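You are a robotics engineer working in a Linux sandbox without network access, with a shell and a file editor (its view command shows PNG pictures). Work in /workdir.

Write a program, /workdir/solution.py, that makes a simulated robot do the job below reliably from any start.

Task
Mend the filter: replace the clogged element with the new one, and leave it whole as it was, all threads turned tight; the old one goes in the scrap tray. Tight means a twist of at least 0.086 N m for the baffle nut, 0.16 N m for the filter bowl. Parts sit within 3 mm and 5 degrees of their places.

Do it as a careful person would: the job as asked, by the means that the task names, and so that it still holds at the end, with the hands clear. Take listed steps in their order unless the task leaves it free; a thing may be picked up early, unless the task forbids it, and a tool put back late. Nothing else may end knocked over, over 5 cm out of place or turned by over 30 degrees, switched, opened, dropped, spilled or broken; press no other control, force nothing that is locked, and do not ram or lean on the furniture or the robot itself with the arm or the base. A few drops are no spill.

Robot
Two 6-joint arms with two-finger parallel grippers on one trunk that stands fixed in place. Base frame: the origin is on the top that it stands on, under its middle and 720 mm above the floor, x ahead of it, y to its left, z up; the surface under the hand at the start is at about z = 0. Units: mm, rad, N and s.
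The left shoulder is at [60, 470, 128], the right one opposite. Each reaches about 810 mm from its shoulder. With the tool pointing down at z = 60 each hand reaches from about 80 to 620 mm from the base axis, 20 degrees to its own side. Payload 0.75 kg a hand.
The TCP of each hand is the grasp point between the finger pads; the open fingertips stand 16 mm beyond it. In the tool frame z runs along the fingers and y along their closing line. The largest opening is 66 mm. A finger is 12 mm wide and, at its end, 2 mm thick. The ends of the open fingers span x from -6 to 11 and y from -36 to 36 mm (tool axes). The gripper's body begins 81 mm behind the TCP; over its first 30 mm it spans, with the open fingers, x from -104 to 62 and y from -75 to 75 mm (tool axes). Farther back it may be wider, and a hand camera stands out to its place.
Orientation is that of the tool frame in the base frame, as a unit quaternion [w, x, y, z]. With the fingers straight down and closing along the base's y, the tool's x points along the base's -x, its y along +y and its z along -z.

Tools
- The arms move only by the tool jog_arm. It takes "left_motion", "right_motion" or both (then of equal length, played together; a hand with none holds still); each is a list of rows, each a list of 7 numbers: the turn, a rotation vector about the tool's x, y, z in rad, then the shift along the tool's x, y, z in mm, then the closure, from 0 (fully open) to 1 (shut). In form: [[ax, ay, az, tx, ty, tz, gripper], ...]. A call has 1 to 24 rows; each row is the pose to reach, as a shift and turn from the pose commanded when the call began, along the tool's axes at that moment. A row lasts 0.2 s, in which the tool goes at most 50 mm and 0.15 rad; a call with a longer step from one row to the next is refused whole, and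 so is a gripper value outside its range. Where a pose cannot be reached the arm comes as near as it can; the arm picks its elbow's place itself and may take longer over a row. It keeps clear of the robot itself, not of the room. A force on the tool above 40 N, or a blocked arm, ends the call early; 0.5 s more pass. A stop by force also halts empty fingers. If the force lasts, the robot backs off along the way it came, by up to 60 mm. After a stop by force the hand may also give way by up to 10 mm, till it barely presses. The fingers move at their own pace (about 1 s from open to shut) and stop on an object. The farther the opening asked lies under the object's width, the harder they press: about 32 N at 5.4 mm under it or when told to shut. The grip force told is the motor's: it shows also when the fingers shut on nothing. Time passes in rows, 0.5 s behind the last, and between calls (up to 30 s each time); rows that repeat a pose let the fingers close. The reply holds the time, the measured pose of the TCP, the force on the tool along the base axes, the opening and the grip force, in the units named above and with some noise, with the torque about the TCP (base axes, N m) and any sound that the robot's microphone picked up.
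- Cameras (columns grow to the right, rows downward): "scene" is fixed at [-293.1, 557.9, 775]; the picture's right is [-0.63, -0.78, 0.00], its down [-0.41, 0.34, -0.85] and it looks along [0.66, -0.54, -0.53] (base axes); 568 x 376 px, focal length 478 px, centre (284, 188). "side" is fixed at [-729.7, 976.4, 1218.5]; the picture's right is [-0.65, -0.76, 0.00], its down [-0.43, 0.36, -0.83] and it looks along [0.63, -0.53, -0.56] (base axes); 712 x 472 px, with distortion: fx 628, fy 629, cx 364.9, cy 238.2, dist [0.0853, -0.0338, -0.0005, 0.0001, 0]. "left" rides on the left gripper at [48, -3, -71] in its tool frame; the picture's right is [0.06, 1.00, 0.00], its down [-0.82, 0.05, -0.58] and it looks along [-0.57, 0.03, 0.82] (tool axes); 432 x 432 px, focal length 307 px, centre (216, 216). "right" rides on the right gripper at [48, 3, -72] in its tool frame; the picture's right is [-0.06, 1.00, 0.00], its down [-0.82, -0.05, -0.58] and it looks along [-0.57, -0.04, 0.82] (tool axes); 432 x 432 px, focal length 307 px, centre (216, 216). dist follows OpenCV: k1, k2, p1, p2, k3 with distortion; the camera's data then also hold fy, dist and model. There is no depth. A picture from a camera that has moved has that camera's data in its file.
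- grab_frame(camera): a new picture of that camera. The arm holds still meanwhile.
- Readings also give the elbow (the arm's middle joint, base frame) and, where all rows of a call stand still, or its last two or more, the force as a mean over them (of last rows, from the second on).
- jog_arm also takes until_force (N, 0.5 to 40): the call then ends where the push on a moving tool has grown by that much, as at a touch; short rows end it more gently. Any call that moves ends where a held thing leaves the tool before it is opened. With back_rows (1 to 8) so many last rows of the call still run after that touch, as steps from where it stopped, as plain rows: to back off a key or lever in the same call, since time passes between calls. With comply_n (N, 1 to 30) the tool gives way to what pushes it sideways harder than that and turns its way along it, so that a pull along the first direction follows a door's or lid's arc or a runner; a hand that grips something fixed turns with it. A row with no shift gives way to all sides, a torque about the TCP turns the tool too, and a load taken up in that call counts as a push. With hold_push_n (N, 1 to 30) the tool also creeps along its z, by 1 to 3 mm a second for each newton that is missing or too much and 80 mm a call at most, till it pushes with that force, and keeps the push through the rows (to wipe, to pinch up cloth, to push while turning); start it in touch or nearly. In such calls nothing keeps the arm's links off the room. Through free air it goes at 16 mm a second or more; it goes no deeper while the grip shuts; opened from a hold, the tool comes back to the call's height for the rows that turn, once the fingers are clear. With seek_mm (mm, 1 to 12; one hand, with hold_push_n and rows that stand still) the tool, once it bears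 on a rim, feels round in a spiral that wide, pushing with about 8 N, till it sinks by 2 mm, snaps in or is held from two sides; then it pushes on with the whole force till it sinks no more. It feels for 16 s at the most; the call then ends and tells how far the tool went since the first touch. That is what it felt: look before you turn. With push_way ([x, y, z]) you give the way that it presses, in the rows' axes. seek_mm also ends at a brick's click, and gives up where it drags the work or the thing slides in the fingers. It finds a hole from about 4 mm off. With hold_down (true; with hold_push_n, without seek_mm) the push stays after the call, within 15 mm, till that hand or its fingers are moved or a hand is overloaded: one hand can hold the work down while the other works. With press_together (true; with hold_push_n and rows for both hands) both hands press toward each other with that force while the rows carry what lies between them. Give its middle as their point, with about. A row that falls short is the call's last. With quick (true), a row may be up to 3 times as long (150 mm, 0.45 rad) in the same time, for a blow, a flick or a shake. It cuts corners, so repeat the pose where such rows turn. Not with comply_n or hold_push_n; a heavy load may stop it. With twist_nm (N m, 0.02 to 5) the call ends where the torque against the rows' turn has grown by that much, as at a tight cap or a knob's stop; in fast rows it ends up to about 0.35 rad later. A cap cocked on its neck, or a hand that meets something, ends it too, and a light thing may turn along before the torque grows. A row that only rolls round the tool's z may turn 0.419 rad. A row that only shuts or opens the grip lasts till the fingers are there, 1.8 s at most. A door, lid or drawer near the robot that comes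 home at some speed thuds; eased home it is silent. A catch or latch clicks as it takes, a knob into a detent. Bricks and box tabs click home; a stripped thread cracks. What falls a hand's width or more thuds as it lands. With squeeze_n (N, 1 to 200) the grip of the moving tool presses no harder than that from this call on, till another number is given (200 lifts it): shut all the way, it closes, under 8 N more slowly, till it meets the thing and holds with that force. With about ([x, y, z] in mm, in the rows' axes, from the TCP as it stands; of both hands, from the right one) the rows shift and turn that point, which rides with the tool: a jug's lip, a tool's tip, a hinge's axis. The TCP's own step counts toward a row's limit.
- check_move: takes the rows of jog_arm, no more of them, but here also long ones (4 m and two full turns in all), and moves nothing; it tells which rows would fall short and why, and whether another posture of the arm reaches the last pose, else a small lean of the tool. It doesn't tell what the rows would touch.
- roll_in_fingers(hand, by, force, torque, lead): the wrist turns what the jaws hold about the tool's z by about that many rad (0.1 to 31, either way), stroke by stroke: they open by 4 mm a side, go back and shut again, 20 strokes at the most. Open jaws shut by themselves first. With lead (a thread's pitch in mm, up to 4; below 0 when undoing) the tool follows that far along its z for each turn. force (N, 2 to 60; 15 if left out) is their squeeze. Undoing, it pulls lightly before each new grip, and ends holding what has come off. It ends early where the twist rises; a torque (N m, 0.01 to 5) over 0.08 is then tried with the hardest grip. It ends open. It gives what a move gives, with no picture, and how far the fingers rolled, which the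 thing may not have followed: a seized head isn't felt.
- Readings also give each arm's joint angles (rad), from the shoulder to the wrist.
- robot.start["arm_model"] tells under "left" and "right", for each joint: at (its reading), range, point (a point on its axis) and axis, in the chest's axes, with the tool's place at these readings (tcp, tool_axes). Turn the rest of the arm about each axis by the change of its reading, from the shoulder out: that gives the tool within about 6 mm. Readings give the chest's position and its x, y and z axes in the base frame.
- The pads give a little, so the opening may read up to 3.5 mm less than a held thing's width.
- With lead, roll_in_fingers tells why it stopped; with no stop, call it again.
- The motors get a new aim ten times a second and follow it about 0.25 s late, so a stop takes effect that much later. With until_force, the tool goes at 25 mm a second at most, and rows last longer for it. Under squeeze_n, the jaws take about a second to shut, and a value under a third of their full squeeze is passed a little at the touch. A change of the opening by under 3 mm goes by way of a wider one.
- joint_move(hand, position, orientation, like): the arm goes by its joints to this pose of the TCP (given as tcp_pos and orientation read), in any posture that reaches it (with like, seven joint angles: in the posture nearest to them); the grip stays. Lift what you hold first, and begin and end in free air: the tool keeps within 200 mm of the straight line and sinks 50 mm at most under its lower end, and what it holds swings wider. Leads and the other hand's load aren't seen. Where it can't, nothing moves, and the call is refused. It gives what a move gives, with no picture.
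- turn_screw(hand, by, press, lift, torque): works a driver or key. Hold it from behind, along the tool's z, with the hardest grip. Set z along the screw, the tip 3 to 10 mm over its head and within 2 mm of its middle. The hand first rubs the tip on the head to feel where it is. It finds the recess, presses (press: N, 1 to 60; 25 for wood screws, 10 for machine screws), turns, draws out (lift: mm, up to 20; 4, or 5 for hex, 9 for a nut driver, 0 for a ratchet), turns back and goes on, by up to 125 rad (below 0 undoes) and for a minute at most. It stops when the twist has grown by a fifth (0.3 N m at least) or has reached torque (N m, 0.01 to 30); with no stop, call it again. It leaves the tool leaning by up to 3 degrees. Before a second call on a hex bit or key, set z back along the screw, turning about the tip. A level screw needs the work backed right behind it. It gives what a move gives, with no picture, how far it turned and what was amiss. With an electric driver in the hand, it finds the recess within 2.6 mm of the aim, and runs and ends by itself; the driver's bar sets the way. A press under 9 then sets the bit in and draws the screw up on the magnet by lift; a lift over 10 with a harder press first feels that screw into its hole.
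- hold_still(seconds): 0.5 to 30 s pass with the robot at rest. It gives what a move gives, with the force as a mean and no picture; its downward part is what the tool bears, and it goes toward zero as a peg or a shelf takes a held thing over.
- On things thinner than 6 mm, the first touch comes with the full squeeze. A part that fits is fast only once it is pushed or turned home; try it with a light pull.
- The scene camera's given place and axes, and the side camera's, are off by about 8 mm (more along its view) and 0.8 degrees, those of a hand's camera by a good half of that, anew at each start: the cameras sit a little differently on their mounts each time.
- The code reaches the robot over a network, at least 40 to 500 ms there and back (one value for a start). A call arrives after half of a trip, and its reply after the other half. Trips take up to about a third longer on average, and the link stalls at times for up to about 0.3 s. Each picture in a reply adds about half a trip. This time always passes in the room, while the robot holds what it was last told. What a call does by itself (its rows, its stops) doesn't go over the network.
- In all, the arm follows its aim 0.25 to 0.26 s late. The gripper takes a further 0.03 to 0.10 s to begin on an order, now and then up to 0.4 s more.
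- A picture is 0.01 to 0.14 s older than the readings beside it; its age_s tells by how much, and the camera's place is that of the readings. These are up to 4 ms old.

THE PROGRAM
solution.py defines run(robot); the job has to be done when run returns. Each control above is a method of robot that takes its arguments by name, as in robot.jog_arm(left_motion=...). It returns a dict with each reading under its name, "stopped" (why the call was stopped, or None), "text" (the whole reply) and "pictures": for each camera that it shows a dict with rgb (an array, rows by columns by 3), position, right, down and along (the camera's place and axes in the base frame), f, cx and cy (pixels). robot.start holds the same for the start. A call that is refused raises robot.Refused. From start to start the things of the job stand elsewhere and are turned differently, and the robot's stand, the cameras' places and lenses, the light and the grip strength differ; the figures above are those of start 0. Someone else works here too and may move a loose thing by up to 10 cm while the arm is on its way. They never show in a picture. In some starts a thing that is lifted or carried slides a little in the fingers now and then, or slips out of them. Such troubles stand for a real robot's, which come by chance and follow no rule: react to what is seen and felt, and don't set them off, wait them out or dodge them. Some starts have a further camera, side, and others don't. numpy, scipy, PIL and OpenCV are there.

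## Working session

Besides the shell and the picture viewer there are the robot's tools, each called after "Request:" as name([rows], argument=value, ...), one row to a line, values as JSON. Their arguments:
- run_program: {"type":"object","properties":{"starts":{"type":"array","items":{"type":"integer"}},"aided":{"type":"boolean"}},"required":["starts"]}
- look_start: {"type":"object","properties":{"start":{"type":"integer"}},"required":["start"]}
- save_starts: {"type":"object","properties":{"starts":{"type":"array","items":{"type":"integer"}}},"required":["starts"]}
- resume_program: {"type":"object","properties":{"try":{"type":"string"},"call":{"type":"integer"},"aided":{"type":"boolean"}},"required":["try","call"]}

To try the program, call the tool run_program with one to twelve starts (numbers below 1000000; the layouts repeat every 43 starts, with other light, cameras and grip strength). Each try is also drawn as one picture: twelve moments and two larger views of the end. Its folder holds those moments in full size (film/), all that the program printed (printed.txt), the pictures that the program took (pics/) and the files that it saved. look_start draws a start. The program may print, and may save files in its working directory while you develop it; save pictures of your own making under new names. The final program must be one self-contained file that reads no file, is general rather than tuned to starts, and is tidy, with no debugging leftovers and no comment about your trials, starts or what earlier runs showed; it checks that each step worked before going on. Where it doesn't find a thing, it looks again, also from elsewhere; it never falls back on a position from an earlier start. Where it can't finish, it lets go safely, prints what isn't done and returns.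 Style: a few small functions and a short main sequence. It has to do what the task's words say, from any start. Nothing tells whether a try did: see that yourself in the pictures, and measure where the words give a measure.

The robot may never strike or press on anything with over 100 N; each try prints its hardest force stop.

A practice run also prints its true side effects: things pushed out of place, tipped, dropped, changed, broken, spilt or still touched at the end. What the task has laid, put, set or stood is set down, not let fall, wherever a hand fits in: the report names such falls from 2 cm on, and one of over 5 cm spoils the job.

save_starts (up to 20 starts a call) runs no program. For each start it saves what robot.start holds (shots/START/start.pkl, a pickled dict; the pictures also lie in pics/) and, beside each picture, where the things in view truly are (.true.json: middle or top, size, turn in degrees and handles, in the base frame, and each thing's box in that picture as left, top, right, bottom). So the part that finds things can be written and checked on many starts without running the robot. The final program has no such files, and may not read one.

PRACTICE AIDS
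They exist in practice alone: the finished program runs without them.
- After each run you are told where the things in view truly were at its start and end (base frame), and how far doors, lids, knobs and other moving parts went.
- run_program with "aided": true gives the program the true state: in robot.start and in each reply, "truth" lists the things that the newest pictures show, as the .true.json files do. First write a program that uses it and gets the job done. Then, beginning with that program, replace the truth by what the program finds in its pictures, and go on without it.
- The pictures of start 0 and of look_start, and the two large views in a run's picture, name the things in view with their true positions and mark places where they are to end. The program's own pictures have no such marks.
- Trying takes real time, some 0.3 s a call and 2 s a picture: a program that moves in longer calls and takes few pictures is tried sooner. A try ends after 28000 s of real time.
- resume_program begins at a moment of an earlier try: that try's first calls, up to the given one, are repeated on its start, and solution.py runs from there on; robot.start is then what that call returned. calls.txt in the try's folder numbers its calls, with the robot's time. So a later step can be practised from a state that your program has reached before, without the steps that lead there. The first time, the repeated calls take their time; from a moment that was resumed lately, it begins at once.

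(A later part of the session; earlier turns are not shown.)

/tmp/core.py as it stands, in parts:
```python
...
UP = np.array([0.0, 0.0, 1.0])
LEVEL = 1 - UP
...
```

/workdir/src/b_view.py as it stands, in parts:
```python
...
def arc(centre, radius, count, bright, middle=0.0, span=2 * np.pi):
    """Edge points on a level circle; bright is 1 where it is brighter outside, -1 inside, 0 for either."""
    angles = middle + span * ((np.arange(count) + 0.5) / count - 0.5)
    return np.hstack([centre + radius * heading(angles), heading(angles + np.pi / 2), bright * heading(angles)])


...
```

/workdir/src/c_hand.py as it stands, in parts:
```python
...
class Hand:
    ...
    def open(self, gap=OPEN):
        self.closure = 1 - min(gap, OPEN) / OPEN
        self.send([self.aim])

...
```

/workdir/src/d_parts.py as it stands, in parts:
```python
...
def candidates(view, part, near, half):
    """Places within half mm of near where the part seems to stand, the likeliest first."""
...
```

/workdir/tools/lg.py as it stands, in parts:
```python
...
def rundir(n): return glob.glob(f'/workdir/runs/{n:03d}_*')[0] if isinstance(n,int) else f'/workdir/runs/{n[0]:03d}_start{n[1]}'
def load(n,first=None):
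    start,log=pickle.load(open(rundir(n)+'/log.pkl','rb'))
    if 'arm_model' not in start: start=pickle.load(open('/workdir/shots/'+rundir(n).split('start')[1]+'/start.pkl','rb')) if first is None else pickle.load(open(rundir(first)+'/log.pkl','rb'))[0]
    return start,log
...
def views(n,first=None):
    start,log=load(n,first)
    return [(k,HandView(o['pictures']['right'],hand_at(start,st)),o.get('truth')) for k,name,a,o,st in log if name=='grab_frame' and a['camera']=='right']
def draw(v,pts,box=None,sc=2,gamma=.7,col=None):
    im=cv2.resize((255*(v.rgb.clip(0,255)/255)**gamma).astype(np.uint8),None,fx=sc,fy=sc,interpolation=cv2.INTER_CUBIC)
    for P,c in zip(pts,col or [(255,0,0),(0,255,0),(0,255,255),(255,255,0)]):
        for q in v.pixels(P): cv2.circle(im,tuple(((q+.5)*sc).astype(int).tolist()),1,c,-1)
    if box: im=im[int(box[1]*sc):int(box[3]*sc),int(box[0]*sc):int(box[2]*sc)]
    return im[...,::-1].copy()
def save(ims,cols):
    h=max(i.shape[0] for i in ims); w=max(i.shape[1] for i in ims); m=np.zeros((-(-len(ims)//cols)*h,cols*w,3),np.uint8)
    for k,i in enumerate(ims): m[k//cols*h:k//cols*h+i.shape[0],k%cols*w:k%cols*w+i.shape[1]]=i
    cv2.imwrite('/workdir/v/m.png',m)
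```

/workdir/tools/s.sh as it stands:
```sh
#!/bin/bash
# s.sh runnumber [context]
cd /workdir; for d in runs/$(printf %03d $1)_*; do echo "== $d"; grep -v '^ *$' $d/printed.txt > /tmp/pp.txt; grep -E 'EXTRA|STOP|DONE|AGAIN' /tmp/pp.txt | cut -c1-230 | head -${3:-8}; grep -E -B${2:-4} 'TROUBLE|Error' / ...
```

```bash
cd /workdir && cat src/c_hand.py src/d_parts.py
```

```text
# ---------------------------------------------------------------- the hand

OPEN = 66.0
ROLL = np.eye(6)[5]
ROLL_STIFFNESS = 12.0   # N m per rad
SMALLEST_STEP = np.array([0.6, 2.0, 1.0, 1.5, 1.0, 4.0]) / 1000


class Hand:
    """The right arm, moved in true coordinates: its joints' offsets and their slack are made up for."""

    def __init__(self, robot, start=None):
        start = start or robot.start
        self.robot = robot
        self.chain = Chain(start["arm_model"]["right"], np.array(start["chest position"]))
        self.offsets = np.zeros(6)
        self.read(start)
        self.aim = self.angles.copy()
        self.slack = np.zeros((2, 6))
        self.closure = 0.0
        self.mount = inverse(self.pose()) @ View(start["pictures"]["right"]).pose

    def read(self, reply):
        w, x, y, z = reply["right_orientation"]
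        tool = frame(reply["right_tcp_pos"], Rotation.from_quat([x, y, z, w]).as_matrix())
        self.angles = self.chain.solve(tool, np.array(reply["right_joint angles"])[Chain.JOINTS])
        self.gap = reply["right_finger_gap"]
        self.force = np.array(reply["right_ft_force"])
        self.torque = np.array(reply["right_torque"])
        return reply

    def pose(self):
        return self.chain.pose(self.angles + self.offsets)

    def look(self):
        self.send([self.aim] * 2)
        return HandView(self.robot.grab_frame(camera="right")["pictures"]["right"], self)

    def jog(self, rows, aim, **options):
        reply = self.read(self.robot.jog_arm(right_motion=[[*map(float, row), self.closure] for row in rows], **options))
        self.aim = self.angles + ROLL * self.twist() / ROLL_STIFFNESS if reply["stopped"] else aim
        if reply["stopped"] and 'torque grew' not in reply["stopped"]: state('STOP', self) #D
        extra(reply) #D
        return reply["stopped"]

    def twist(self):
        """The torque that the tool puts on what it holds, in the direction that tightens."""
        return -self.torque @ self.pose()[:3, 2]

    def send(self, aims, **options):
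        """Plays one row for each of these joint aims; gives the reason for a stop, if any."""
        start = inverse(self.chain.pose(self.aim))
        moves = [start @ self.chain.pose(aim) for aim in aims]
        return self.jog([np.r_[rotvec(move), move[:3, 3]] for move in moves], aims[-1], **options)

    def move(self, goal, pace=30.0, free=True):
        """One straight move toward a pose, pace mm a row; in free air it notes how far each joint trailed."""
        here = self.pose()
        target = self.angles_for(goal)
        spin = target[5] - self.angles[5]
        shift, turn = goal[:3, 3] - here[:3, 3], rotvec(inverse(here) @ goal @ frame(turn=-spin * UP))
        count = int(max(norm(shift) / pace, norm(turn + spin * UP) / 0.1)) + 1
        path = [self.angles]
        for share in np.arange(1, count + 1) / count:
            pose = frame(shift * share) @ here @ frame(turn=turn * share) @ frame(turn=spin * share * UP)
            path.append(self.chain.solve(pose, path[-1] + self.offsets) - self.offsets)
        lead, aims = self.aim - self.angles, []
        for step, angles in zip(np.diff(path, axis=0), path[1:]):
            side, driven = (step > 0).astype(int), abs(step) * count > SMALLEST_STEP
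            lead = np.where(driven, self.slack[side, range(6)], np.clip(lead, *np.sort(self.slack, 0)))
            aims.append(angles + lead)
        aims = [(self.aim + aims[0]) / 2, *aims, aims[-1]]
        for first in range(0, len(aims), 24):
            if stopped := self.send(aims[first:first + 24]):
                raise Trouble(stopped)
        if free:
            self.slack[side[driven], driven] += 0.4 * np.clip(self.aim - self.angles - lead, -0.03, 0.03)[driven]

    def angles_for(self, goal):
        """The joint readings for a pose, with the wrist's roll inside its range."""
        guess = self.angles + self.offsets
        guess[5] += yaw_of(self.pose()) - yaw_of(goal)
        angles = self.chain.solve(goal, guess) - self.offsets
        angles[5] = (angles[5] + np.pi) % (2 * np.pi) - np.pi
        return angles

    def outward(self, place, wrist=0.0):
        """The heading of the hand over a place, with the wrist's roll at the given reading."""
        x, y, _ = place - self.chain.points[0]
        return np.arctan2(y, x) - wrist - self.offsets[5]

    def over(self, place, wrist=0.0):
        """The tool pointing down at a place, leaning out as far as its reach calls for."""
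        lean = np.clip((norm((place - self.chain.points[0])[:2]) - 505) / 240, 0, 0.75)
        across = heading(self.outward(place, -self.offsets[5]) - np.pi / 2)
        return frame(place, lean * across) @ downward(0, self.outward(place, 0 if lean else wrist))

    def settle(self, goal, within, level, tip=np.zeros(3)):
        """Moves till a point of the tool is where goal has it: within so many mm sideways, and level in height."""
        slack = self.slack.copy()
        for ease in np.linspace(1, 2, 12):
            off = carry(self.pose(), tip) - carry(goal, tip)
            lean = norm((self.pose() - goal)[:3, 2])
            if max(norm(off[:2]) / within, abs(off[2]) / level, lean / 0.025) < ease:
                self.robot.settles.append(round((ease - 1) * 11)) #D
                return
            self.move(goal, 8)
        self.robot.settles.append(99) #D
        self.slack = slack

    def roll(self, by, rate=0.3, sink=0.0, **options):
        """Rolls the tool about its axis, rate rad a row, advancing by sink mm; gives the reason for a stop."""
        count = int(abs(by) / rate) + 1
        for first in range(0, count, 24):
            rows = np.outer(np.arange(1, min(24, count - first) + 1) / count, (0, 0, by, 0, 0, sink))
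            end = self.chain.pose(self.aim) @ frame(rows[-1, 3:], rows[-1, :3])
            if stopped := self.jog(rows, self.chain.solve(end, self.aim + ROLL * rows[-1, 2]), **options):
                return stopped
        return None

    def relax(self):
        """Takes all push out of the arm, but leaves the twist."""
        self.send([np.where(ROLL, self.aim, self.angles + self.slack.mean(0))])

    def open(self, gap=OPEN):
        self.closure = 1 - min(gap, OPEN) / OPEN
        self.send([self.aim])

    def shut(self):
        self.closure = 1.0
        self.send([self.aim])


def see_fingers(hand, views):
    """Corrects the camera's mount by the fingers' outline; gives a function for any mount's misfit to it."""
    fingers = copy(views[0])
    fingers.pose, fingers.hidden = hand.mount, 0 * fingers.hidden
    image = np.mean([view.grey for view in views], 0)
    tool, matches, share = fit_pose(fingers, finger_edges, np.eye(4), [6] * 3 + [0.01] * 3, image, (40, 30, 16, 8, 4, 2))
    print('fingers', round(share, 2)) #D
    if share < 0.6:
        raise Trouble("the fingers were not made out in the hand's pictures")
    hand.mount = inverse(tool) @ hand.mount
    return partial(misfit, fingers, matches)


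def calibrate(hand, sights, fingers):
    """Fits the joints' offsets, the camera's mount and the stand's pose to sights of the stand and the fingers."""
    seen = sights[0][0].pose @ sights[0][1]
    stand, mount = frame(seen[:3, 3] * LEVEL, rotvec(seen) * UP), hand.mount
    spread = np.r_[0.02, 0.025, 0.025, 0.08, 0.05, 0.1, [5] * 3, [0.02] * 3, 80, 80, 0.3, 0.2]

    def unpack(x):
        x = x * spread
        return x[:6], frame(x[6:9], x[9:12]) @ mount, stand @ frame(x[12:15], x[15] * UP)

    def residuals(x):
        offsets, camera, place = unpack(x)
        parts = [x, robust(fingers(camera), 0.5)]
        for view, sight in sights:
            error = inverse(place) @ hand.chain.pose(view.angles + offsets) @ camera @ sight
            off = np.r_[(carry(error, 90 * UP) - 90 * UP) / (0.15, 0.15, 0.3), rotvec(error) / 0.0015]
            parts.append(3 * robust(off, 3 * max(1, norm(sight[:3, 3]) / 290) ** 2))
        return np.concatenate(parts)

    result = least_squares(residuals, np.r_[hand.offsets / spread[:6], np.zeros(10)])
    hand.offsets, hand.mount, stand = unpack(result.x)
    print('calib', len(sights), np.degrees(hand.offsets), hand.mount[:3, 3], stand[:3, 3], np.degrees(rotvec(stand))[2].round(2), result.fun[-6 * len(sights):].reshape(-1, 6).std(0), result.fun[16:-6 * len(sights)].std().round(2)) #D
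    return stand


def sight(view, guess, spread, reaches):
    """The stand's pose in the camera's frame, or None if it isn't seen well."""
    pose, matches, share = fit_pose(view, stand_edges, guess, [spread] * 3 + [spread / 100] * 3, view.grey, reaches)
    return inverse(view.pose) @ pose if share > 0.72 and len(matches[0]) > 100 else None


def survey(hand, near):
    """Pictures of the stand from all sides, and the sights of it in them."""
    views, sights = [], []
    for yaw, back, height in ((0.6, 50, 230), (-0.5, 35, 185), (0.3, 45, 185), (1.1, 30, 185),
                              (1.9, 45, 185), (2.7, 35, 185), (1.2, 70, 200)):
        hand.move(downward(near - back * heading(yaw) + height * UP, yaw))
        views.append(view := hand.look())
        rough = spot_stand(view, near)
        if rough is not None and (seen := sight(view, rough, 10, (8, 8, 6, 4, 2, 2))) is not None:
            sights.append((view, seen))
            near = carry(view.pose @ seen, 40 * UP) * LEVEL
    return views, sights


# ---------------------------------------------------------------- the parts

@dataclass(frozen=True)
class Part:
    name: str
    drums: tuple        # radius, bottom and top of each section whose outline shows
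    bore: tuple         # radius and height of the hole in its top
    height: float
    shade: object       # a function of red, green and blue that is high on it
    mark: tuple         # height, inner and outer radius of the ring to search for
    width: float        # between the fingers
    hold: float         # height of the TCP over its foot
    seat: float         # height of its foot on the filter when it is home
    lip: float          # ... where it first meets the neck or stem that guides it
    mouth: float        # ... where it rests before it is turned
    pitch: float = 0.0
    twist: float = 0.0  # N m at which it counts as tight


BOWL = Part("filter bowl", ((29.3, 0, 16), (5.9, 83.5, 87), (3.8, 87, 93.6)), (), 93,
            lambda r, g, b: np.minimum(250 * abs(b - r) / (b + r + 10), 90), (10, 22, 30), 53, 68, 42, 53, 46, 2.0, 0.16)
NUT = Part("baffle nut", ((19, 0, 3.3), (13.5, 3.3, 16.3)), (3.2, 16.3), 16,
           lambda r, g, b: -(r + g + b) / 3, (5, 0, 19), 26.5, 22.5, 93.6, 103, 100, 1.0, 0.086)
NEW = Part("new element", ((16, 0, 39.6),), (4.3, 39), 40,
           lambda r, g, b: (r + g + b) / 3, (40, 5, 16), 31, 33, 53.6, 103, 53.6)
OLD = replace(NEW, name="clogged element", bore=(), shade=lambda r, g, b: 300 * (g - b) / (g + b + 20), mark=(35, 0, 17))


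def outline(part, eye):
    """The edges of a part as seen from eye, in the part's own frame."""
    facing, away = np.arctan2(eye[1], eye[0]), norm(eye[:2])
    inside = 0 if part is NEW else -1
    edges = []
    for radius, bottom, top in part.drums:
        half = np.arccos(min(radius / away, 1))
        far, near = (bottom, top) if eye[2] > top else (top, bottom)
        drum = [arc(near * UP, radius, 30, inside, facing + np.pi, 2 * (np.pi - half))]
        if half > 0:
            drum.append(arc(near * UP, radius, 12 if part.bore else 0, 0, facing, 2 * half))
            drum.append(arc(far * UP, radius, 20, inside, facing, 2 * half))
            for out in heading(facing + half * np.array([-1, 1])):
                drum.append(line(radius * out + bottom * UP, radius * out + top * UP, int((top - bottom) / 5) + 1, inside * out))
        drum = np.vstack(drum)
        for other, low, high in set(part.drums) - {(radius, bottom, top)}:
            for height in np.linspace(low, high, 5):
                at = drum[:, :3] + (eye - drum[:, :3]) * (height - drum[:, 2:3]) / (eye[2] - drum[:, 2:3])
                drum = drum[norm(at[:, :2], axis=1) > other + 0.3]
        edges.append(drum)
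    if part.bore:
        edges.append(arc(part.bore[1] * UP, part.bore[0], 24, inside or 1))
    return np.vstack(edges)


def balanced(view):
    """Red, green and blue with the colour cast and the light's strength taken out."""
    tints = view.rgb / (view.grey[..., None] + 1)
    cast = np.median(tints[np.ptp(tints, axis=2) <= max(0.4, np.percentile(np.ptp(tints, axis=2), 10))], 0)
    return np.moveaxis(view.rgb * 130 / np.percentile(view.grey, 60) / cast, 2, 0)


TABLE = (np.array([280.0, -180.0, 0.0]), 340)   # middle and half width of the part of the table that is searched


def level_grid(centre, half, step, height):
    steps = np.arange(-half, half + step / 2, step)
    return np.dstack(np.meshgrid(centre[0] + steps, centre[1] + steps, [height], indexing="ij"))


def candidates(view, part, near, half):
    """Places within half mm of near where the part seems to stand, the likeliest first."""
    height, inner, outer = part.mark
    plane = level_grid(near, half + 40, 1.5, near[2] + height)
    shade = part.shade(*balanced(view))
    plan = np.where(view.shows(plane), sample(shade, view.pixels(plane), 0), np.median(shade[view.hidden == 0])).astype(np.float32)
    size = int(outer / 1.5) + 4
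    radii = 1.5 * np.hypot(*np.mgrid[-size:size + 1, -size:size + 1])
    ring = ((radii >= inner) & (radii <= outer)).astype(np.float32)
    likeness = np.pad(cv2.matchTemplate(plan, ring, cv2.TM_CCOEFF_NORMED), size)
    contrast = np.pad(cv2.matchTemplate(plan, ring, cv2.TM_CCOEFF), size) / (ring.var() * ring.size)
    peaks = (likeness == ndimage.maximum_filter(likeness, 15)) & (likeness > 0.5) & (contrast > 12)
    return plane[peaks][np.argsort(-likeness[peaks])[:4]] - height * UP


STANDING = np.array([4, 4, 1.5, 0.004, 0.004, 1e-4])
ON_FILTER = np.array([0.4, 0.4, 4, 0.01, 0.01, 1e-4])


def fit_part(view, part, pose, spread):
    """The part's pose near the given one, or None if the picture doesn't show it there."""
    pivot = np.r_[(part.hold - 10) * UP, np.zeros(6)]
    FITS.append((getattr(view, 'call', 0), part.name, pose, spread)) #D
    pose, _, share = fit_pose(view, lambda eye: outline(part, eye + pivot[:3]) - pivot, pose @ frame(pivot[:3]),
                              np.array(spread), part.shade(*balanced(view)), search=True)
    pose = pose @ frame(-pivot[:3])
    print('      fit', FITS[-1][0], part.name, round(share, 2), pose[:3, 3], np.degrees(pose[:2, 2])) #D
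    return pose if share > 0.6 else None


FITS = [] #D
def spot_part(part, view, near, half):
    """Where the part's foot stands in a picture from the hand, or None."""
    for place in candidates(view, part, near, half):
        if (pose := fit_part(view, part, frame(place), STANDING)) is not None:
            return pose[:3, 3]
    return None


def patch(view, mask, near, half, height, radius):
    """The middle, on the table, of the largest patch of a mask at this height, and the share of a disc it fills."""
    plane = level_grid(near, half + radius, 3, height)
    marked = sample(mask, view.pixels(plane), 0) * view.shows(plane)
    peak = plane.reshape(-1, 3)[ndimage.gaussian_filter(marked, radius / 5).argmax()]
    marked *= norm(plane - peak, axis=2) < 1.6 * radius
    return np.tensordot(marked, plane, 2) / max(marked.sum(), 1) * (1, 1, 0), 9 * marked.sum() / (np.pi * radius ** 2)


def spot_tray(view, near, half):
    """The middle of the red scrap tray, or None."""
    red, green, blue = balanced(view)
    middle, share = patch(view, (red > 1.7 * green + 8) & (green < 1.5 * blue + 8), near, half, 10, 70)
    return middle if share > 0.25 else None


def spot_collar(view, near, half):
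    """Where the filter stands, by its bowl's blue collar, or None."""
    red, green, blue = balanced(view)
    middle, share = patch(view, (blue > 1.7 * red + 15) & (blue > 1.3 * green + 8), near, half, 50, 30)
    return middle if share > 0.1 else None


def bare(view, grid):
    """Which of these places on the table the picture shows empty."""
    colours = balanced(view)
    grey = colours.mean(0)
    plain = (ndimage.gaussian_gradient_magnitude(grey, 1.5) < 3) & (np.ptp(colours, axis=0) < 14) & (abs(grey - 115) < 45)
    return (sample(plain, view.pixels(grid), 0) > 0.5) & view.shows(grid)
```

```bash
cd /workdir && cat src/e_skills.py src/dev.py
```

```text
# ---------------------------------------------------------------- finding things

CLEAR = 128.0   # height at which a carried part's foot passes over everything
STROKE = 2.85   # the wrist rolls from minus this to plus this
TRUNK = np.zeros(3)
GRIPPER = np.array([(-104, -30, 0), (-104, 30, 0), (0, -75, 0), (0, 75, 0), (62, -30, 0), (62, 30, 0)])


@dataclass
class Bench:
    """The hand, and where the things of the job were last seen."""
    hand: Hand
    stand: np.ndarray
    views: list
    places: dict


def travel(hand, goal, height):
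    """Up, across at this height or above, and down to a pose."""
    here = hand.pose()
    if norm((goal - here)[:2, 3]) > 10:
        if here[2, 3] < height - 5:
            hand.move(frame((height - here[2, 3]) * UP) @ here, 15)
        if goal[2, 3] < height - 5:
            hand.move(frame((height - goal[2, 3]) * UP) @ goal)
    hand.move(goal)


def look_at(hand, place, height=160):
    travel(hand, hand.over(place) @ frame((30, 0, -height)), 160)
    return hand.look()


def sweep(hand):
    """Pictures of all the table within the arm's reach."""
    for reach, bearings in ((260, (0.1, 1.0)), (410, (1.2, 0.7, 0.2)), (560, (0.85, 1.1, 1.35))):
        for bearing in bearings:
            yield look_at(hand, hand.chain.points[0] * LEVEL + reach * heading(bearing), 250)


def find_stand(hand):
    pictures = hand.robot.start["pictures"]
    for view in chain((View(pictures[name]) for name in ("scene", "side") if name in pictures), sweep(hand)):
        near = spot_collar(view, *TABLE)
        if near is not None:
            views, sights = survey(hand, near)
            if len(sights) >= 3:
                return views, sights
    raise Trouble("the filter was not found")


def set_up(hand):
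    """Finds the filter, calibrates the arm on it and looks over the table."""
    views, sights = find_stand(hand)
    fingers = see_fingers(hand, views)
    stand = calibrate(hand, sights, fingers)
    views = [*sweep(hand), *(view.follow(hand) for view in views)]
    sights = [(view, seen) for view in views[::-1] if (seen := sight(view, stand, 3, (5, 3, 2, 2))) is not None]
    if len(sights) < 4:
        raise Trouble("the arm could not be calibrated on the stand")
    stand = calibrate(hand, sights, fingers)
    return Bench(hand, stand[:3, 3], [view.follow(hand) for view in views], {})


def find(bench, name, spot):
    """Where a thing is, seen from right above it: where it was before, or else anywhere in reach."""
    known = [bench.places[name]] if name in bench.places else []
    for near in chain(known, (spot(view, *TABLE) for view in chain(bench.views, sweep(bench.hand)))):
        for _ in range(3):
            if near is None:
                break
            near, before = spot(look_at(bench.hand, near), near * LEVEL, 130), near
            if near is not None and norm(near - before) < 25:
                bench.places[name] = near
                print('found', name, near) #D
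                return near
    raise Trouble(f"the {name} was not found")


def free_spot(bench):
    """A bare place on the table near the stand, with room around it for the hand."""
    grid = level_grid(*TABLE, 5, 0)
    room = 5 * ndimage.distance_transform_edt(sum(bare(view, grid) for view in bench.views))
    reach = norm((grid - bench.hand.chain.points[0]) * LEVEL, axis=2)
    margins = [room - 45, reach - 200, 520 - reach, norm(grid - TRUNK, axis=2) - 140, norm(grid - bench.stand, axis=2) - 115]
    margins += [norm(grid - place, axis=2) - 105 for place in bench.places.values()]
    score = np.minimum(np.min(margins, 0), 25) - 0.1 * norm(grid - bench.stand, axis=2)
    print('spot', grid.reshape(-1, 3)[score.argmax()], np.array([m.ravel()[score.argmax()] for m in margins]).round()) #D
    return grid.reshape(-1, 3)[score.argmax()]


def roomy_wrist(bench, place):
    """The wrist's roll that keeps the gripper's body clearest of the trunk and the other things."""
    others = np.array([other for other in (bench.stand, *bench.places.values()) if norm((other - place)[:2]) > 30])

    def room(wrist):
        body = carry(bench.hand.over(place, wrist), GRIPPER) * LEVEL
        return min(norm(body - TRUNK, axis=1).min() - 45, norm(body[:, None] - others, axis=2).min(), 30) - abs(wrist)

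    return max(np.arange(-2.4, 2.5, 0.3), key=room)


# ---------------------------------------------------------------- handling

def in_hand(hand, part, held):
    """The held part's pose in the tool frame, looked at anew since it may have slid."""
    view = hand.look()
    spread = (0.4, 0.4, 6, 0.0006 * part.height, 0.0006 * part.height, 1e-4)
    pose = fit_part(view, part, view.tool @ held, spread) if abs(hand.gap - part.width) < 4 else None
    hand.robot.tell(part.name) #D
    if pose is None:
        raise Trouble(f"the {part.name} is not in the hand")
    held = inverse(view.tool) @ pose
    print(f'[{hand.robot.n}] held', part.name, held[:3, 3], np.degrees(held[:2, 2]), hand.gap) #D
    return held


def upright(hand, foot):
    """The pose in the tool frame of a part that stands upright with its foot at this place."""
    return inverse(hand.pose()) @ frame(foot, yaw_of(hand.pose()) * UP)


def holding(held, foot, yaw):
    """The tool's pose that stands the held part upright with its foot at this place."""
    return frame(foot, yaw * UP) @ inverse(held)


def lower(hand, goal, step):
    """Lowers the tool toward a pose, and a little past it, till it bears on something."""
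    free = [] #D
    for height in np.arange(hand.pose()[2, 3] - goal[2, 3] - step, -8 - step, -step):
        hand.move(frame(height * UP) @ goal, free=False)
        lag = hand.pose()[2, 3] - goal[2, 3] - height
        free.append(f'{lag:.0f}/{hand.force[2]:.0f}') #D
        if lag > 5.5 or hand.force[2] > (8 if lag > 2.5 else 24):
            break
    state(f'   lowered {height:.1f} {" ".join(free)}', hand, goal[:3, 3]) #D


def lift(hand, by, pace=10):
    hand.move(frame(by * UP) @ hand.pose(), pace, free=False)


def release(hand, part):
    hand.relax()
    hand.open(part.width + 20)
    hand.move(hand.pose() @ frame((part.hold - part.height - 30) * UP), 10)
    hand.open()


def pick(bench, part):
    """Takes a part from the table; gives its pose in the hand."""
    hand = bench.hand
    for _ in range(4):
        place = find(bench, part.name, partial(spot_part, part))
        wrist = roomy_wrist(bench, place)
        above = hand.over(place + part.hold * UP, wrist) @ frame((part.hold - part.height - 35) * UP)
        travel(hand, above, 160)
        hand.settle(above, 1.5, 3)
        place = spot_part(part, hand.look(), place * LEVEL, 10)
        if place is not None:
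            hand.open(part.width + 24)
            hand.settle(hand.over(place + part.hold * UP, wrist), 0.8, 1.2)
            hand.shut()
            state('picked', hand, place) #D
            if abs(hand.gap - part.width) < 4:
                del bench.places[part.name]
                held = upright(hand, place)
                held[1, 3] = 0
                pose = fit_part(hand.look(), part, hand.pose() @ held, (1.5, 0.4, 0.3, 0.004, 0.004, 1e-4))
                print('guess', held[:3, 3]) #D
                held = held if pose is None else inverse(hand.pose()) @ pose
                print('first', held[:3, 3], np.degrees(held[:2, 2])) #D
                lift(hand, 20, 6)
                return held
            release(hand, part)
    raise Trouble(f"the {part.name} could not be picked up")


def set_down(bench, part, held, place):
    hand = bench.hand
    yaw = hand.outward(place, roomy_wrist(bench, place))
    travel(hand, holding(held, place + 25 * UP, yaw), CLEAR + held[2, 3])
    held = in_hand(hand, part, held)
    hand.settle(holding(held, place + 13 * UP, yaw), 2, 3)
    lower(hand, holding(held, place, yaw), 2)
    if (hand.pose() @ in_hand(hand, part, held))[2, 3] > place[2] + 6:
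        raise Trouble(f"something is in the way of the {part.name}")
    release(hand, part)
    bench.places[part.name] = place
    hand.look(); hand.robot.tell(part.name) #D


def offer(bench, part, held, wrist):
    """Lowers the held part onto the filter till it rests there; gives its pose in the hand."""
    hand, yaw = bench.hand, bench.hand.outward(bench.stand, wrist)
    travel(hand, holding(held, bench.stand + (CLEAR - 4) * UP, yaw), CLEAR + held[2, 3])
    for attempt in range(10):
        aim = bench.stand + 0.6 * np.sqrt(attempt) * heading(2.4 * attempt)
        held = in_hand(hand, part, held)
        hand.settle(holding(held, aim + (hand.pose() @ held)[2, 3] * UP, yaw), 1.5, 4, held[:3, 3])
        hand.settle(holding(held, aim + (part.lip + 8) * UP, yaw), 0.9, 2.5, held[:3, 3])
        held = in_hand(hand, part, held)
        lower(hand, holding(held, aim + part.mouth * UP, yaw), 1.5 if part.pitch else 2.5)
        held = in_hand(hand, part, held)
        if (hand.pose() @ held)[2, 3] < part.mouth + min(0.7 * (part.lip - part.mouth), 4.5):
            return held
        hand.move(holding(held, aim + (part.lip + 10) * UP, yaw), 6, free=False)
    raise Trouble(f"the {part.name} would not go onto the filter")


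def grip(bench, part, foot, wrist):
    """Grips, or grips anew, a part that sits on the filter with its foot at this height."""
    hand = bench.hand
    goal = downward(bench.stand + (foot + part.hold) * UP, hand.outward(bench.stand, wrist))
    if not hand.closure == 1:
        above = frame((part.height - part.hold + 35) * UP) @ goal
        travel(hand, above, 170)
        hand.settle(above, 1.5, 3)
    for shift in (0, 2, -2):
        hand.relax()
        hand.open(part.width + 18)
        hand.roll(wrist - hand.aim[5])
        hand.settle(frame(shift * UP) @ goal, 0.9, 1.5)
        hand.shut()
        state('grip', hand, goal[:3, 3]) #D
        if abs(hand.gap - part.width) < 3:
            return
    raise Trouble(f"the {part.name} could not be gripped on the filter")


def comes_along(hand):
    """Pulls lightly; tells whether the hand rose."""
    start = hand.pose()
    for height in (4, 7, 9):
        hand.move(frame(height * UP) @ start, 3, free=False)
        rise = hand.pose()[2, 3] - start[2, 3]
        state('pull', hand, start[:3, 3]) #D
        if rise > 4 or height - rise > 5:
            break
    return rise > 4


def lift_off(bench, part):
    """Lifts the gripped part clear of the filter; gives its pose in the hand."""
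    hand = bench.hand
    hand.move(downward(bench.stand + (CLEAR + part.hold) * UP, yaw_of(hand.pose())), 8, free=False)
    return in_hand(hand, part, inverse(downward(part.hold * UP, 0)))


def unscrew(bench, part):
    """Turns a part off its thread and lifts it; gives its pose in the hand."""
    hand, rise = bench.hand, part.pitch * STROKE / np.pi
    for foot in np.arange(part.seat, part.mouth + 4 * rise, rise):
        grip(bench, part, min(foot, part.mouth), STROKE)
        hand.roll(-2 * STROKE, sink=-rise)
        if foot + rise > part.mouth - 0.2 and comes_along(hand):
            return lift_off(bench, part)
    raise Trouble(f"the {part.name} did not come off")


def tighten(hand, torque):
    """Twists on in small steps; tells whether the torque was reached."""
    twists = [0, 0]
    while np.median(twists[-3:]) < torque and len(twists) < 30 and hand.aim[5] < STROKE + 0.15:
        hand.roll(0.012)
        twists.append(hand.twist())
    print('twists', round(torque, 2), np.array(twists)) #D
    return np.median(twists[-3:]) >= torque


def stroke(hand, part):
    """Turns the gripped part down its thread as far as the wrist goes; tells whether it stiffened on the way."""
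    return hand.roll(STROKE - hand.aim[5], 0.08, part.pitch * STROKE / np.pi, twist_nm=1.2 * part.twist)


def start_thread(bench, part, held):
    """Sets the held part on its thread and gives it a first turn; begins anew where it jams or doesn't catch."""
    hand = bench.hand
    for _ in range(5):
        held = offer(bench, part, held, -STROKE)
        if norm(held[:2, 2]) > 0.06 or norm(held[:3, 3] - part.hold * UP) > 4:
            grip(bench, part, part.mouth, -STROKE)
            held = inverse(downward(part.hold * UP, 0))
            lower(hand, hand.pose(), 1.5)
        jammed = stroke(hand, part)
        state('first stroke', hand, bench.stand) #D
        if jammed:
            hand.roll(-STROKE - 0.15 - hand.aim[5])
        if not comes_along(hand):
            return
    raise Trouble(f"the thread of the {part.name} did not catch")


def screw_on(bench, part, held):
    hand, sink = bench.hand, part.pitch * STROKE / np.pi
    start_thread(bench, part, held)
    drag = [0.05]
    for foot in np.arange(part.mouth - sink, part.seat - 5 * sink, -sink):
        grip(bench, part, max(foot, part.seat), -STROKE)
        if not stroke(hand, part):
            drag.append(hand.twist())
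        elif state('stopped', hand, bench.stand): pass #D
        elif tighten(hand, min(np.median(drag), 0.15) + 2 * part.twist):
            release(hand, part)
            return check_home(bench, part)
    raise Trouble(f"the {part.name} did not come tight")


def check_home(bench, part):
    pose = fit_part(bench.hand.look(), part, frame(bench.stand + part.seat * UP), ON_FILTER)
    bench.hand.robot.tell(part.name) #D
    if pose is None or abs(pose[2, 3] - bench.stand[2] - part.seat) > 2.5:
        raise Trouble(f"the {part.name} is not home")


def draw_off(bench, part):
    grip(bench, part, part.seat, 0)
    return lift_off(bench, part)


def slide_on(bench, part, held):
    offer(bench, part, held, 0)
    release(bench.hand, part)
    check_home(bench, part)


import pickle, time, base64
np.set_printoptions(suppress=True, linewidth=200, precision=2)
class Spy:
    def __init__(s, robot):
        s._r = robot; s.start = robot.start; s.Refused = robot.Refused; s.log = []; s.n = 0; s.truth = robot.start.get('truth'); s.hand = None; s.settles = []
    def __getattr__(s, name):
        f = getattr(s._r, name)
        def call(**k):
            s.n += 1
            h = s.hand
            st = None if h is None else pickle.loads(pickle.dumps({a: b for a, b in h.__dict__.items() if isinstance(b, (np.ndarray, float, int, bool))}))
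            o = f(**k)
            if o.get('truth'): s.truth = o['truth']
            s.log.append((s.n, name, k, o, st))
            return o
        return call
    def tell(s, *names):
        for t in s.truth or []:
            if t['name'] in [n.replace('new ','') for n in names] and 'centre' in t: print('      TRUE', t['name'], t['centre'], 'yaw', t['yaw'], 'tilt', t['tilt'], t['foot_top_z'])
def state(tag, hand, ref=None):
    p = hand.pose(); o = hand.robot.log[-1][3] if hand.robot.log else {}
    print(f'[{hand.robot.n}] {tag}', (p[:3, 3] - (0 if ref is None else ref)).round(1), 'tilt', np.degrees(p[:2, 2]).round(1), 'roll', round(hand.angles[5], 3), 'gap', hand.gap, 'F', hand.force, 'T', hand.torque, 'lead', ((hand.aim - hand.angles) * 1000).round(), (o.get('stopped') or '')[:130], o.get('t'))
def extra(o):
    L = [l for l in o['text'].split('\n') if l and not l.startswith(('left_', 'right_', 'chest', 't:', 'right joints allow')) and 'torque grew' not in l]
    if L: print('      EXTRA', o['t'], L)
def dump(hand, **k):
    d = {a: b for a, b in hand.__dict__.items() if a not in ('robot', 'chain')}
    pickle.dump((d, hand.chain.__dict__, k), open(f'state_{hand.robot.n}.pkl', 'wb')); print('STATE', hand.robot.n)
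def restore(robot):
    d, c, k = pickle.loads(base64.b64decode(STATE))
    hand = Hand.__new__(Hand); hand.__dict__.update(d); hand.chain = Chain.__new__(Chain); hand.chain.__dict__.update(c); hand.robot = robot; robot.hand = hand
    return hand, k
def run(robot):
    spy = Spy(robot)
    try: main(spy)
    finally: print(' '*3000); pickle.dump((robot.start, spy.log), open('log.pkl', 'wb')); pickle.dump(FITS, open('fits.pkl', 'wb'))
```

```bash
cd /workdir && cat tools/lg.py tools/truth.py tools/p.sh; ls runs | tail -12; ls runs/017_*2 | head; ls runs/017*/ | head -30
```

```text
import sys,glob,pickle,types,numpy as np,cv2
np.set_printoptions(suppress=True,linewidth=200,precision=2)
src=''.join(open(f).read() for f in sorted(glob.glob('/workdir/src/[a-z]_*.py')))
open('/tmp/core.py','w').write(src); sys.path.insert(0,'/tmp')
from core import *
import core
def rundir(n): return glob.glob(f'/workdir/runs/{n:03d}_*')[0] if isinstance(n,int) else f'/workdir/runs/{n[0]:03d}_start{n[1]}'
def load(n,first=None):
    start,log=pickle.load(open(rundir(n)+'/log.pkl','rb'))
    if 'arm_model' not in start: start=pickle.load(open('/workdir/shots/'+rundir(n).split('start')[1]+'/start.pkl','rb')) if first is None else pickle.load(open(rundir(first)+'/log.pkl','rb'))[0]
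    return start,log
def hand_at(start,st):
    h=Hand(types.SimpleNamespace(start=start)); h.__dict__.update(st); return h
def views(n,first=None):
    start,log=load(n,first)
    return [(k,HandView(o['pictures']['right'],hand_at(start,st)),o.get('truth')) for k,name,a,o,st in log if name=='grab_frame' and a['camera']=='right']
def draw(v,pts,box=None,sc=2,gamma=.7,col=None):
    im=cv2.resize((255*(v.rgb.clip(0,255)/255)**gamma).astype(np.uint8),None,fx=sc,fy=sc,interpolation=cv2.INTER_CUBIC)
    for P,c in zip(pts,col or [(255,0,0),(0,255,0),(0,255,255),(255,255,0)]):
        for q in v.pixels(P): cv2.circle(im,tuple(((q+.5)*sc).astype(int).tolist()),1,c,-1)
    if box: im=im[int(box[1]*sc):int(box[3]*sc),int(box[0]*sc):int(box[2]*sc)]
    return im[...,::-1].copy()
def save(ims,cols):
    h=max(i.shape[0] for i in ims); w=max(i.shape[1] for i in ims); m=np.zeros((-(-len(ims)//cols)*h,cols*w,3),np.uint8)
    for k,i in enumerate(ims): m[k//cols*h:k//cols*h+i.shape[0],k%cols*w:k%cols*w+i.shape[1]]=i
    cv2.imwrite('/workdir/v/m.png',m)
import json,glob,pickle,numpy as np
def truth(i):
    T=[]
    for f in sorted(glob.glob(f'/workdir/shots/{i}/pics/*.true.json')):
        for t in json.load(open(f))['things']:
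            t.pop('box',None)
            if t not in T: T.append(t)
    return T
def start(i): return pickle.load(open(f'/workdir/shots/{i}/start.pkl','rb'))
if __name__=='__main__':
  for i in range(40):
    s=start(i)
    print(i,s['left_tcp_pos'],s['right_tcp_pos'],s['chest position'], s['pictures']['scene']['position'], list(s['pictures']))
    print('    ', '; '.join(f"{t['name']} {[int(x) for x in t['centre']]} {[int(x) for x in t['size']]} {t['yaw']:.0f}" for t in truth(i) if 'centre' in t))
#!/bin/bash
cd /workdir; for d in $(ls -d runs/* | tail -${1:-1}); do echo "== $d"; grep -v '^ *$' $d/printed.txt; done
016_start1
016_start16
016_start23
016_start5
017_start10
017_start12
017_start2
017_start23
017_start3
017_start40
017_start5
017_start7
runs/017_start12:
calls.txt
film
film.png
fits.pkl
log.pkl
pics
printed.txt
solution.py
state_272.pkl
runs/017_start10/:
calls.txt
film
film.png
fits.pkl
log.pkl
pics
printed.txt
solution.py
state_277.pkl
state_385.pkl

runs/017_start12/:
calls.txt
film
film.png
fits.pkl
log.pkl
pics
printed.txt
solution.py
state_272.pkl
state_396.pkl

runs/017_start2/:
calls.txt
film
film.png
fits.pkl
log.pkl
```

```bash
cd /workdir && tools/s.sh 17 14 | head -120
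```

```text
== runs/017_start10
DONE
== runs/017_start12
DONE
== runs/017_start2
[192] held clogged element [ 0.48 -0.4  31.88] [-1.04 -0.55] 30.8
[201]    lowered -2.9 1/5 0/4 1/5 1/6 0/4 0/5 2/10 3/13 [0.8 1.1 0.3] tilt [1.3 0.7] roll 0.017 gap 30.8 F [-0.2  1.9 12.8] T [-0.3   0.32  0.  ] lead [-2. 16. 10. 12. -7. -9.]  365.6
      fit 203 clogged element 0.88 [ 283.72 -199.28    3.82] [-0.36  0.22]
      TRUE clogged element [280.0, -198.0, 24.0] yaw -100.0 tilt 0 [4.0, 44.0]
[203] held clogged element [ 0.89 -0.19 32.23] [-1.42 -0.16] 30.8
      TRUE clogged element [280.0, -197.0, 24.0] yaw -99.0 tilt 0 [4.0, 44.0]
      fit 214 new element 0.96 [302.48  59.57   2.44] [-0.18 -0.36]
found new element [302.48  59.57   2.44]
      fit 224 new element 0.92 [302.2   58.87   2.93] [-0.19 -0.25]
found new element [302.2   58.87   2.93]
      fit 234 new element 0.93 [302.23  59.54   2.56] [-0.16 -0.35]
found new element [302.23  59.54   2.56]
      fit 244 new element 0.95 [302.43  59.43   2.57] [-0.21 -0.33]
found new element [302.43  59.43   2.57]
TROUBLE the new element could not be picked up
== runs/017_start23
DONE
== runs/017_start3
[206] held clogged element [ 0.33 -0.18 31.64] [-0.74  0.05] 30.8
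[215]    lowered -3.1 0/3 1/5 1/4 2/5 1/5 0/4 2/10 3/15 [1.  1.2 0.4] tilt [0.7 0.7] roll -0.007 gap 30.8 F [-0.7  0.3 14.7] T [-0.33  0.28 -0.05] lead [ 4. 17.  7. -5. -5.  6.]  389.0
      fit 217 clogged element 0.93 [ 288.88 -276.76    4.63] [0.55 0.27]
      TRUE clogged element [284.0, -279.0, 24.0] yaw -110.0 tilt 0 [4.0, 44.0]
[217] held clogged element [ 0.78 -0.18 31.36] [-1.61 -0.09] 30.8
      TRUE clogged element [284.0, -279.0, 24.0] yaw -110.0 tilt 0 [4.0, 44.0]
      fit 227 new element 0.97 [200.19  29.72   1.58] [ 0.02 -0.06]
found new element [200.19  29.72   1.58]
      fit 235 new element 0.97 [200.28  29.84   1.77] [ 0.05 -0.09]
found new element [200.28  29.84   1.77]
      fit 243 new element 0.98 [200.25  30.13   1.55] [ 0.03 -0.03]
found new element [200.25  30.13   1.55]
      fit 252 new element 0.95 [200.18  29.87   1.63] [ 0.02 -0.02]
found new element [200.18  29.87   1.63]
TROUBLE the new element could not be picked up
== runs/017_start40
DONE
== runs/017_start5
[259] STOP [ 277.8 -231.3   97.3] tilt [2.  2.4] roll -0.007 gap 65.8 F [-0.7  1.2  6.1] T [-0.15 -0.37  0.01] lead [0. 0. 0. 0. 0. 3.] stopped in row 5 (right hand): the force on the tool passed its limit at 44 N (the readings ar
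      EXTRA 399.4 ['stops so far: 1, the hardest at 44 N', 'stopped in row 5 (right hand): the force on the tool passed its limit at 44 N (the readings are from after the stop); the commanded pose is now the measured one']
      EXTRA 400.4 ['stops so far: 1, the hardest at 44 N']
      fit 3 new element 0.98 [ 328.19 -163.46    1.1 ] [-0.11  0.07]
      fit 6 new element 0.93 [ 327.94 -162.21    1.07] [-0.14  0.03]
      fit 9 new element 0.25 [ 233.51 -145.77    0.3 ] [-0.08 -0.07]
      fit 9 new element 0.22 [ 225.21 -100.6     2.63] [0.15 0.11]
      fit 12 new element 0.97 [ 328.72 -163.52   -0.25] [-0.05  0.01]
      fit 15 new element 0.19 [ 246.36 -109.52    0.09] [-0.    0.01]
      fit 18 new element 0.48 [-23.09   5.82   0.72] [-0.05 -0.03]
      fit 21 new element 0.99 [ 328.2  -162.94    1.21] [-0.22 -0.08]
      fit 251 new element 0.49 [ 497.55 -300.05   -0.07] [-0.07  0.09]
      fit 254 new element 0.96 [ 272.93 -238.84    1.37] [-0.16 -0.03]
      fit 257 new element 0.98 [ 271.69 -238.24    0.42] [-0.08 -0.12]
found new element [ 271.69 -238.24    0.42]
[259] STOP [ 277.8 -231.3   97.3] tilt [2.  2.4] roll -0.007 gap 65.8 F [-0.7  1.2  6.1] T [-0.15 -0.37  0.01] lead [0. 0. 0. 0. 0. 3.] stopped in row 5 (right hand): the force on the tool passed its 
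      EXTRA 399.4 ['stops so far: 1, the hardest at 44 N', 'stopped in row 5 (right hand): the force on the tool passed its limit at 44 N (the readings are from after the stop); the commanded pose is 
TROUBLE stopped in row 5 (right hand): the force on the tool passed its limit at 44 N (the readings are from after the stop); the commanded pose is now the measured one
== runs/017_start7
DONE
```

```bash
cd /workdir && cat > /tmp/a.py <<'E'
import sys; sys.path.insert(0,'tools')
from lg import *
ims=[]
for st,ks in ((2,(214,)),(3,(227,)),(7,()),(10,())):
    V=views((17,st))
    ns=[k for k,v,t in V]
    if not ks:
        F=pickle.load(open(rundir((17,st))+'/fits.pkl','rb'))
        ks=[[f[0] for f in F if f[1]=='new element' and f[0]>150][0]]
    i=ns.index(ks[0])
    for k,v,t in V[i:i+2]:
        p=[x for x in t if x['name']=='element'][0]
        c=np.array(p['centre'])*LEVEL
        print(st,k,c,v.tool[:3,3],candidates(v,NEW,c,10))
        ims.append(draw(v,[arc(c+40*UP,16,20,0)[:,:3]],sc=1))
save(ims,4)
E
python3 /tmp/a.py
```

```text
2 214 [297.  61.   0.] [268.39 -12.88 144.51] [[302.5  60.5   0. ]]
2 219 [297.  61.   0.] [296.43  47.35  75.39] []
3 227 [198.  29.   0.] [192.63  -9.46 157.54] [[200.5  30.    0. ]]
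3 231 [198.  29.   0.] [198.48  27.59  74.9 ] []
7 220 [131. -90.   0.] [ 129.94 -119.89  159.47] [[136.5 -89.    0. ]]
7 225 [131. -90.   0.] [137.22 -90.28  75.3 ] [[136.5 -89.    0. ]]
10 211 [ 123. -147.    0.] [ 119.7  -180.96  161.9 ] [[ 124. -149.    0.]]
10 215 [  80. -103.    0.] [ 124.45 -151.89   74.79] [[  81. -105.    0.]]
```

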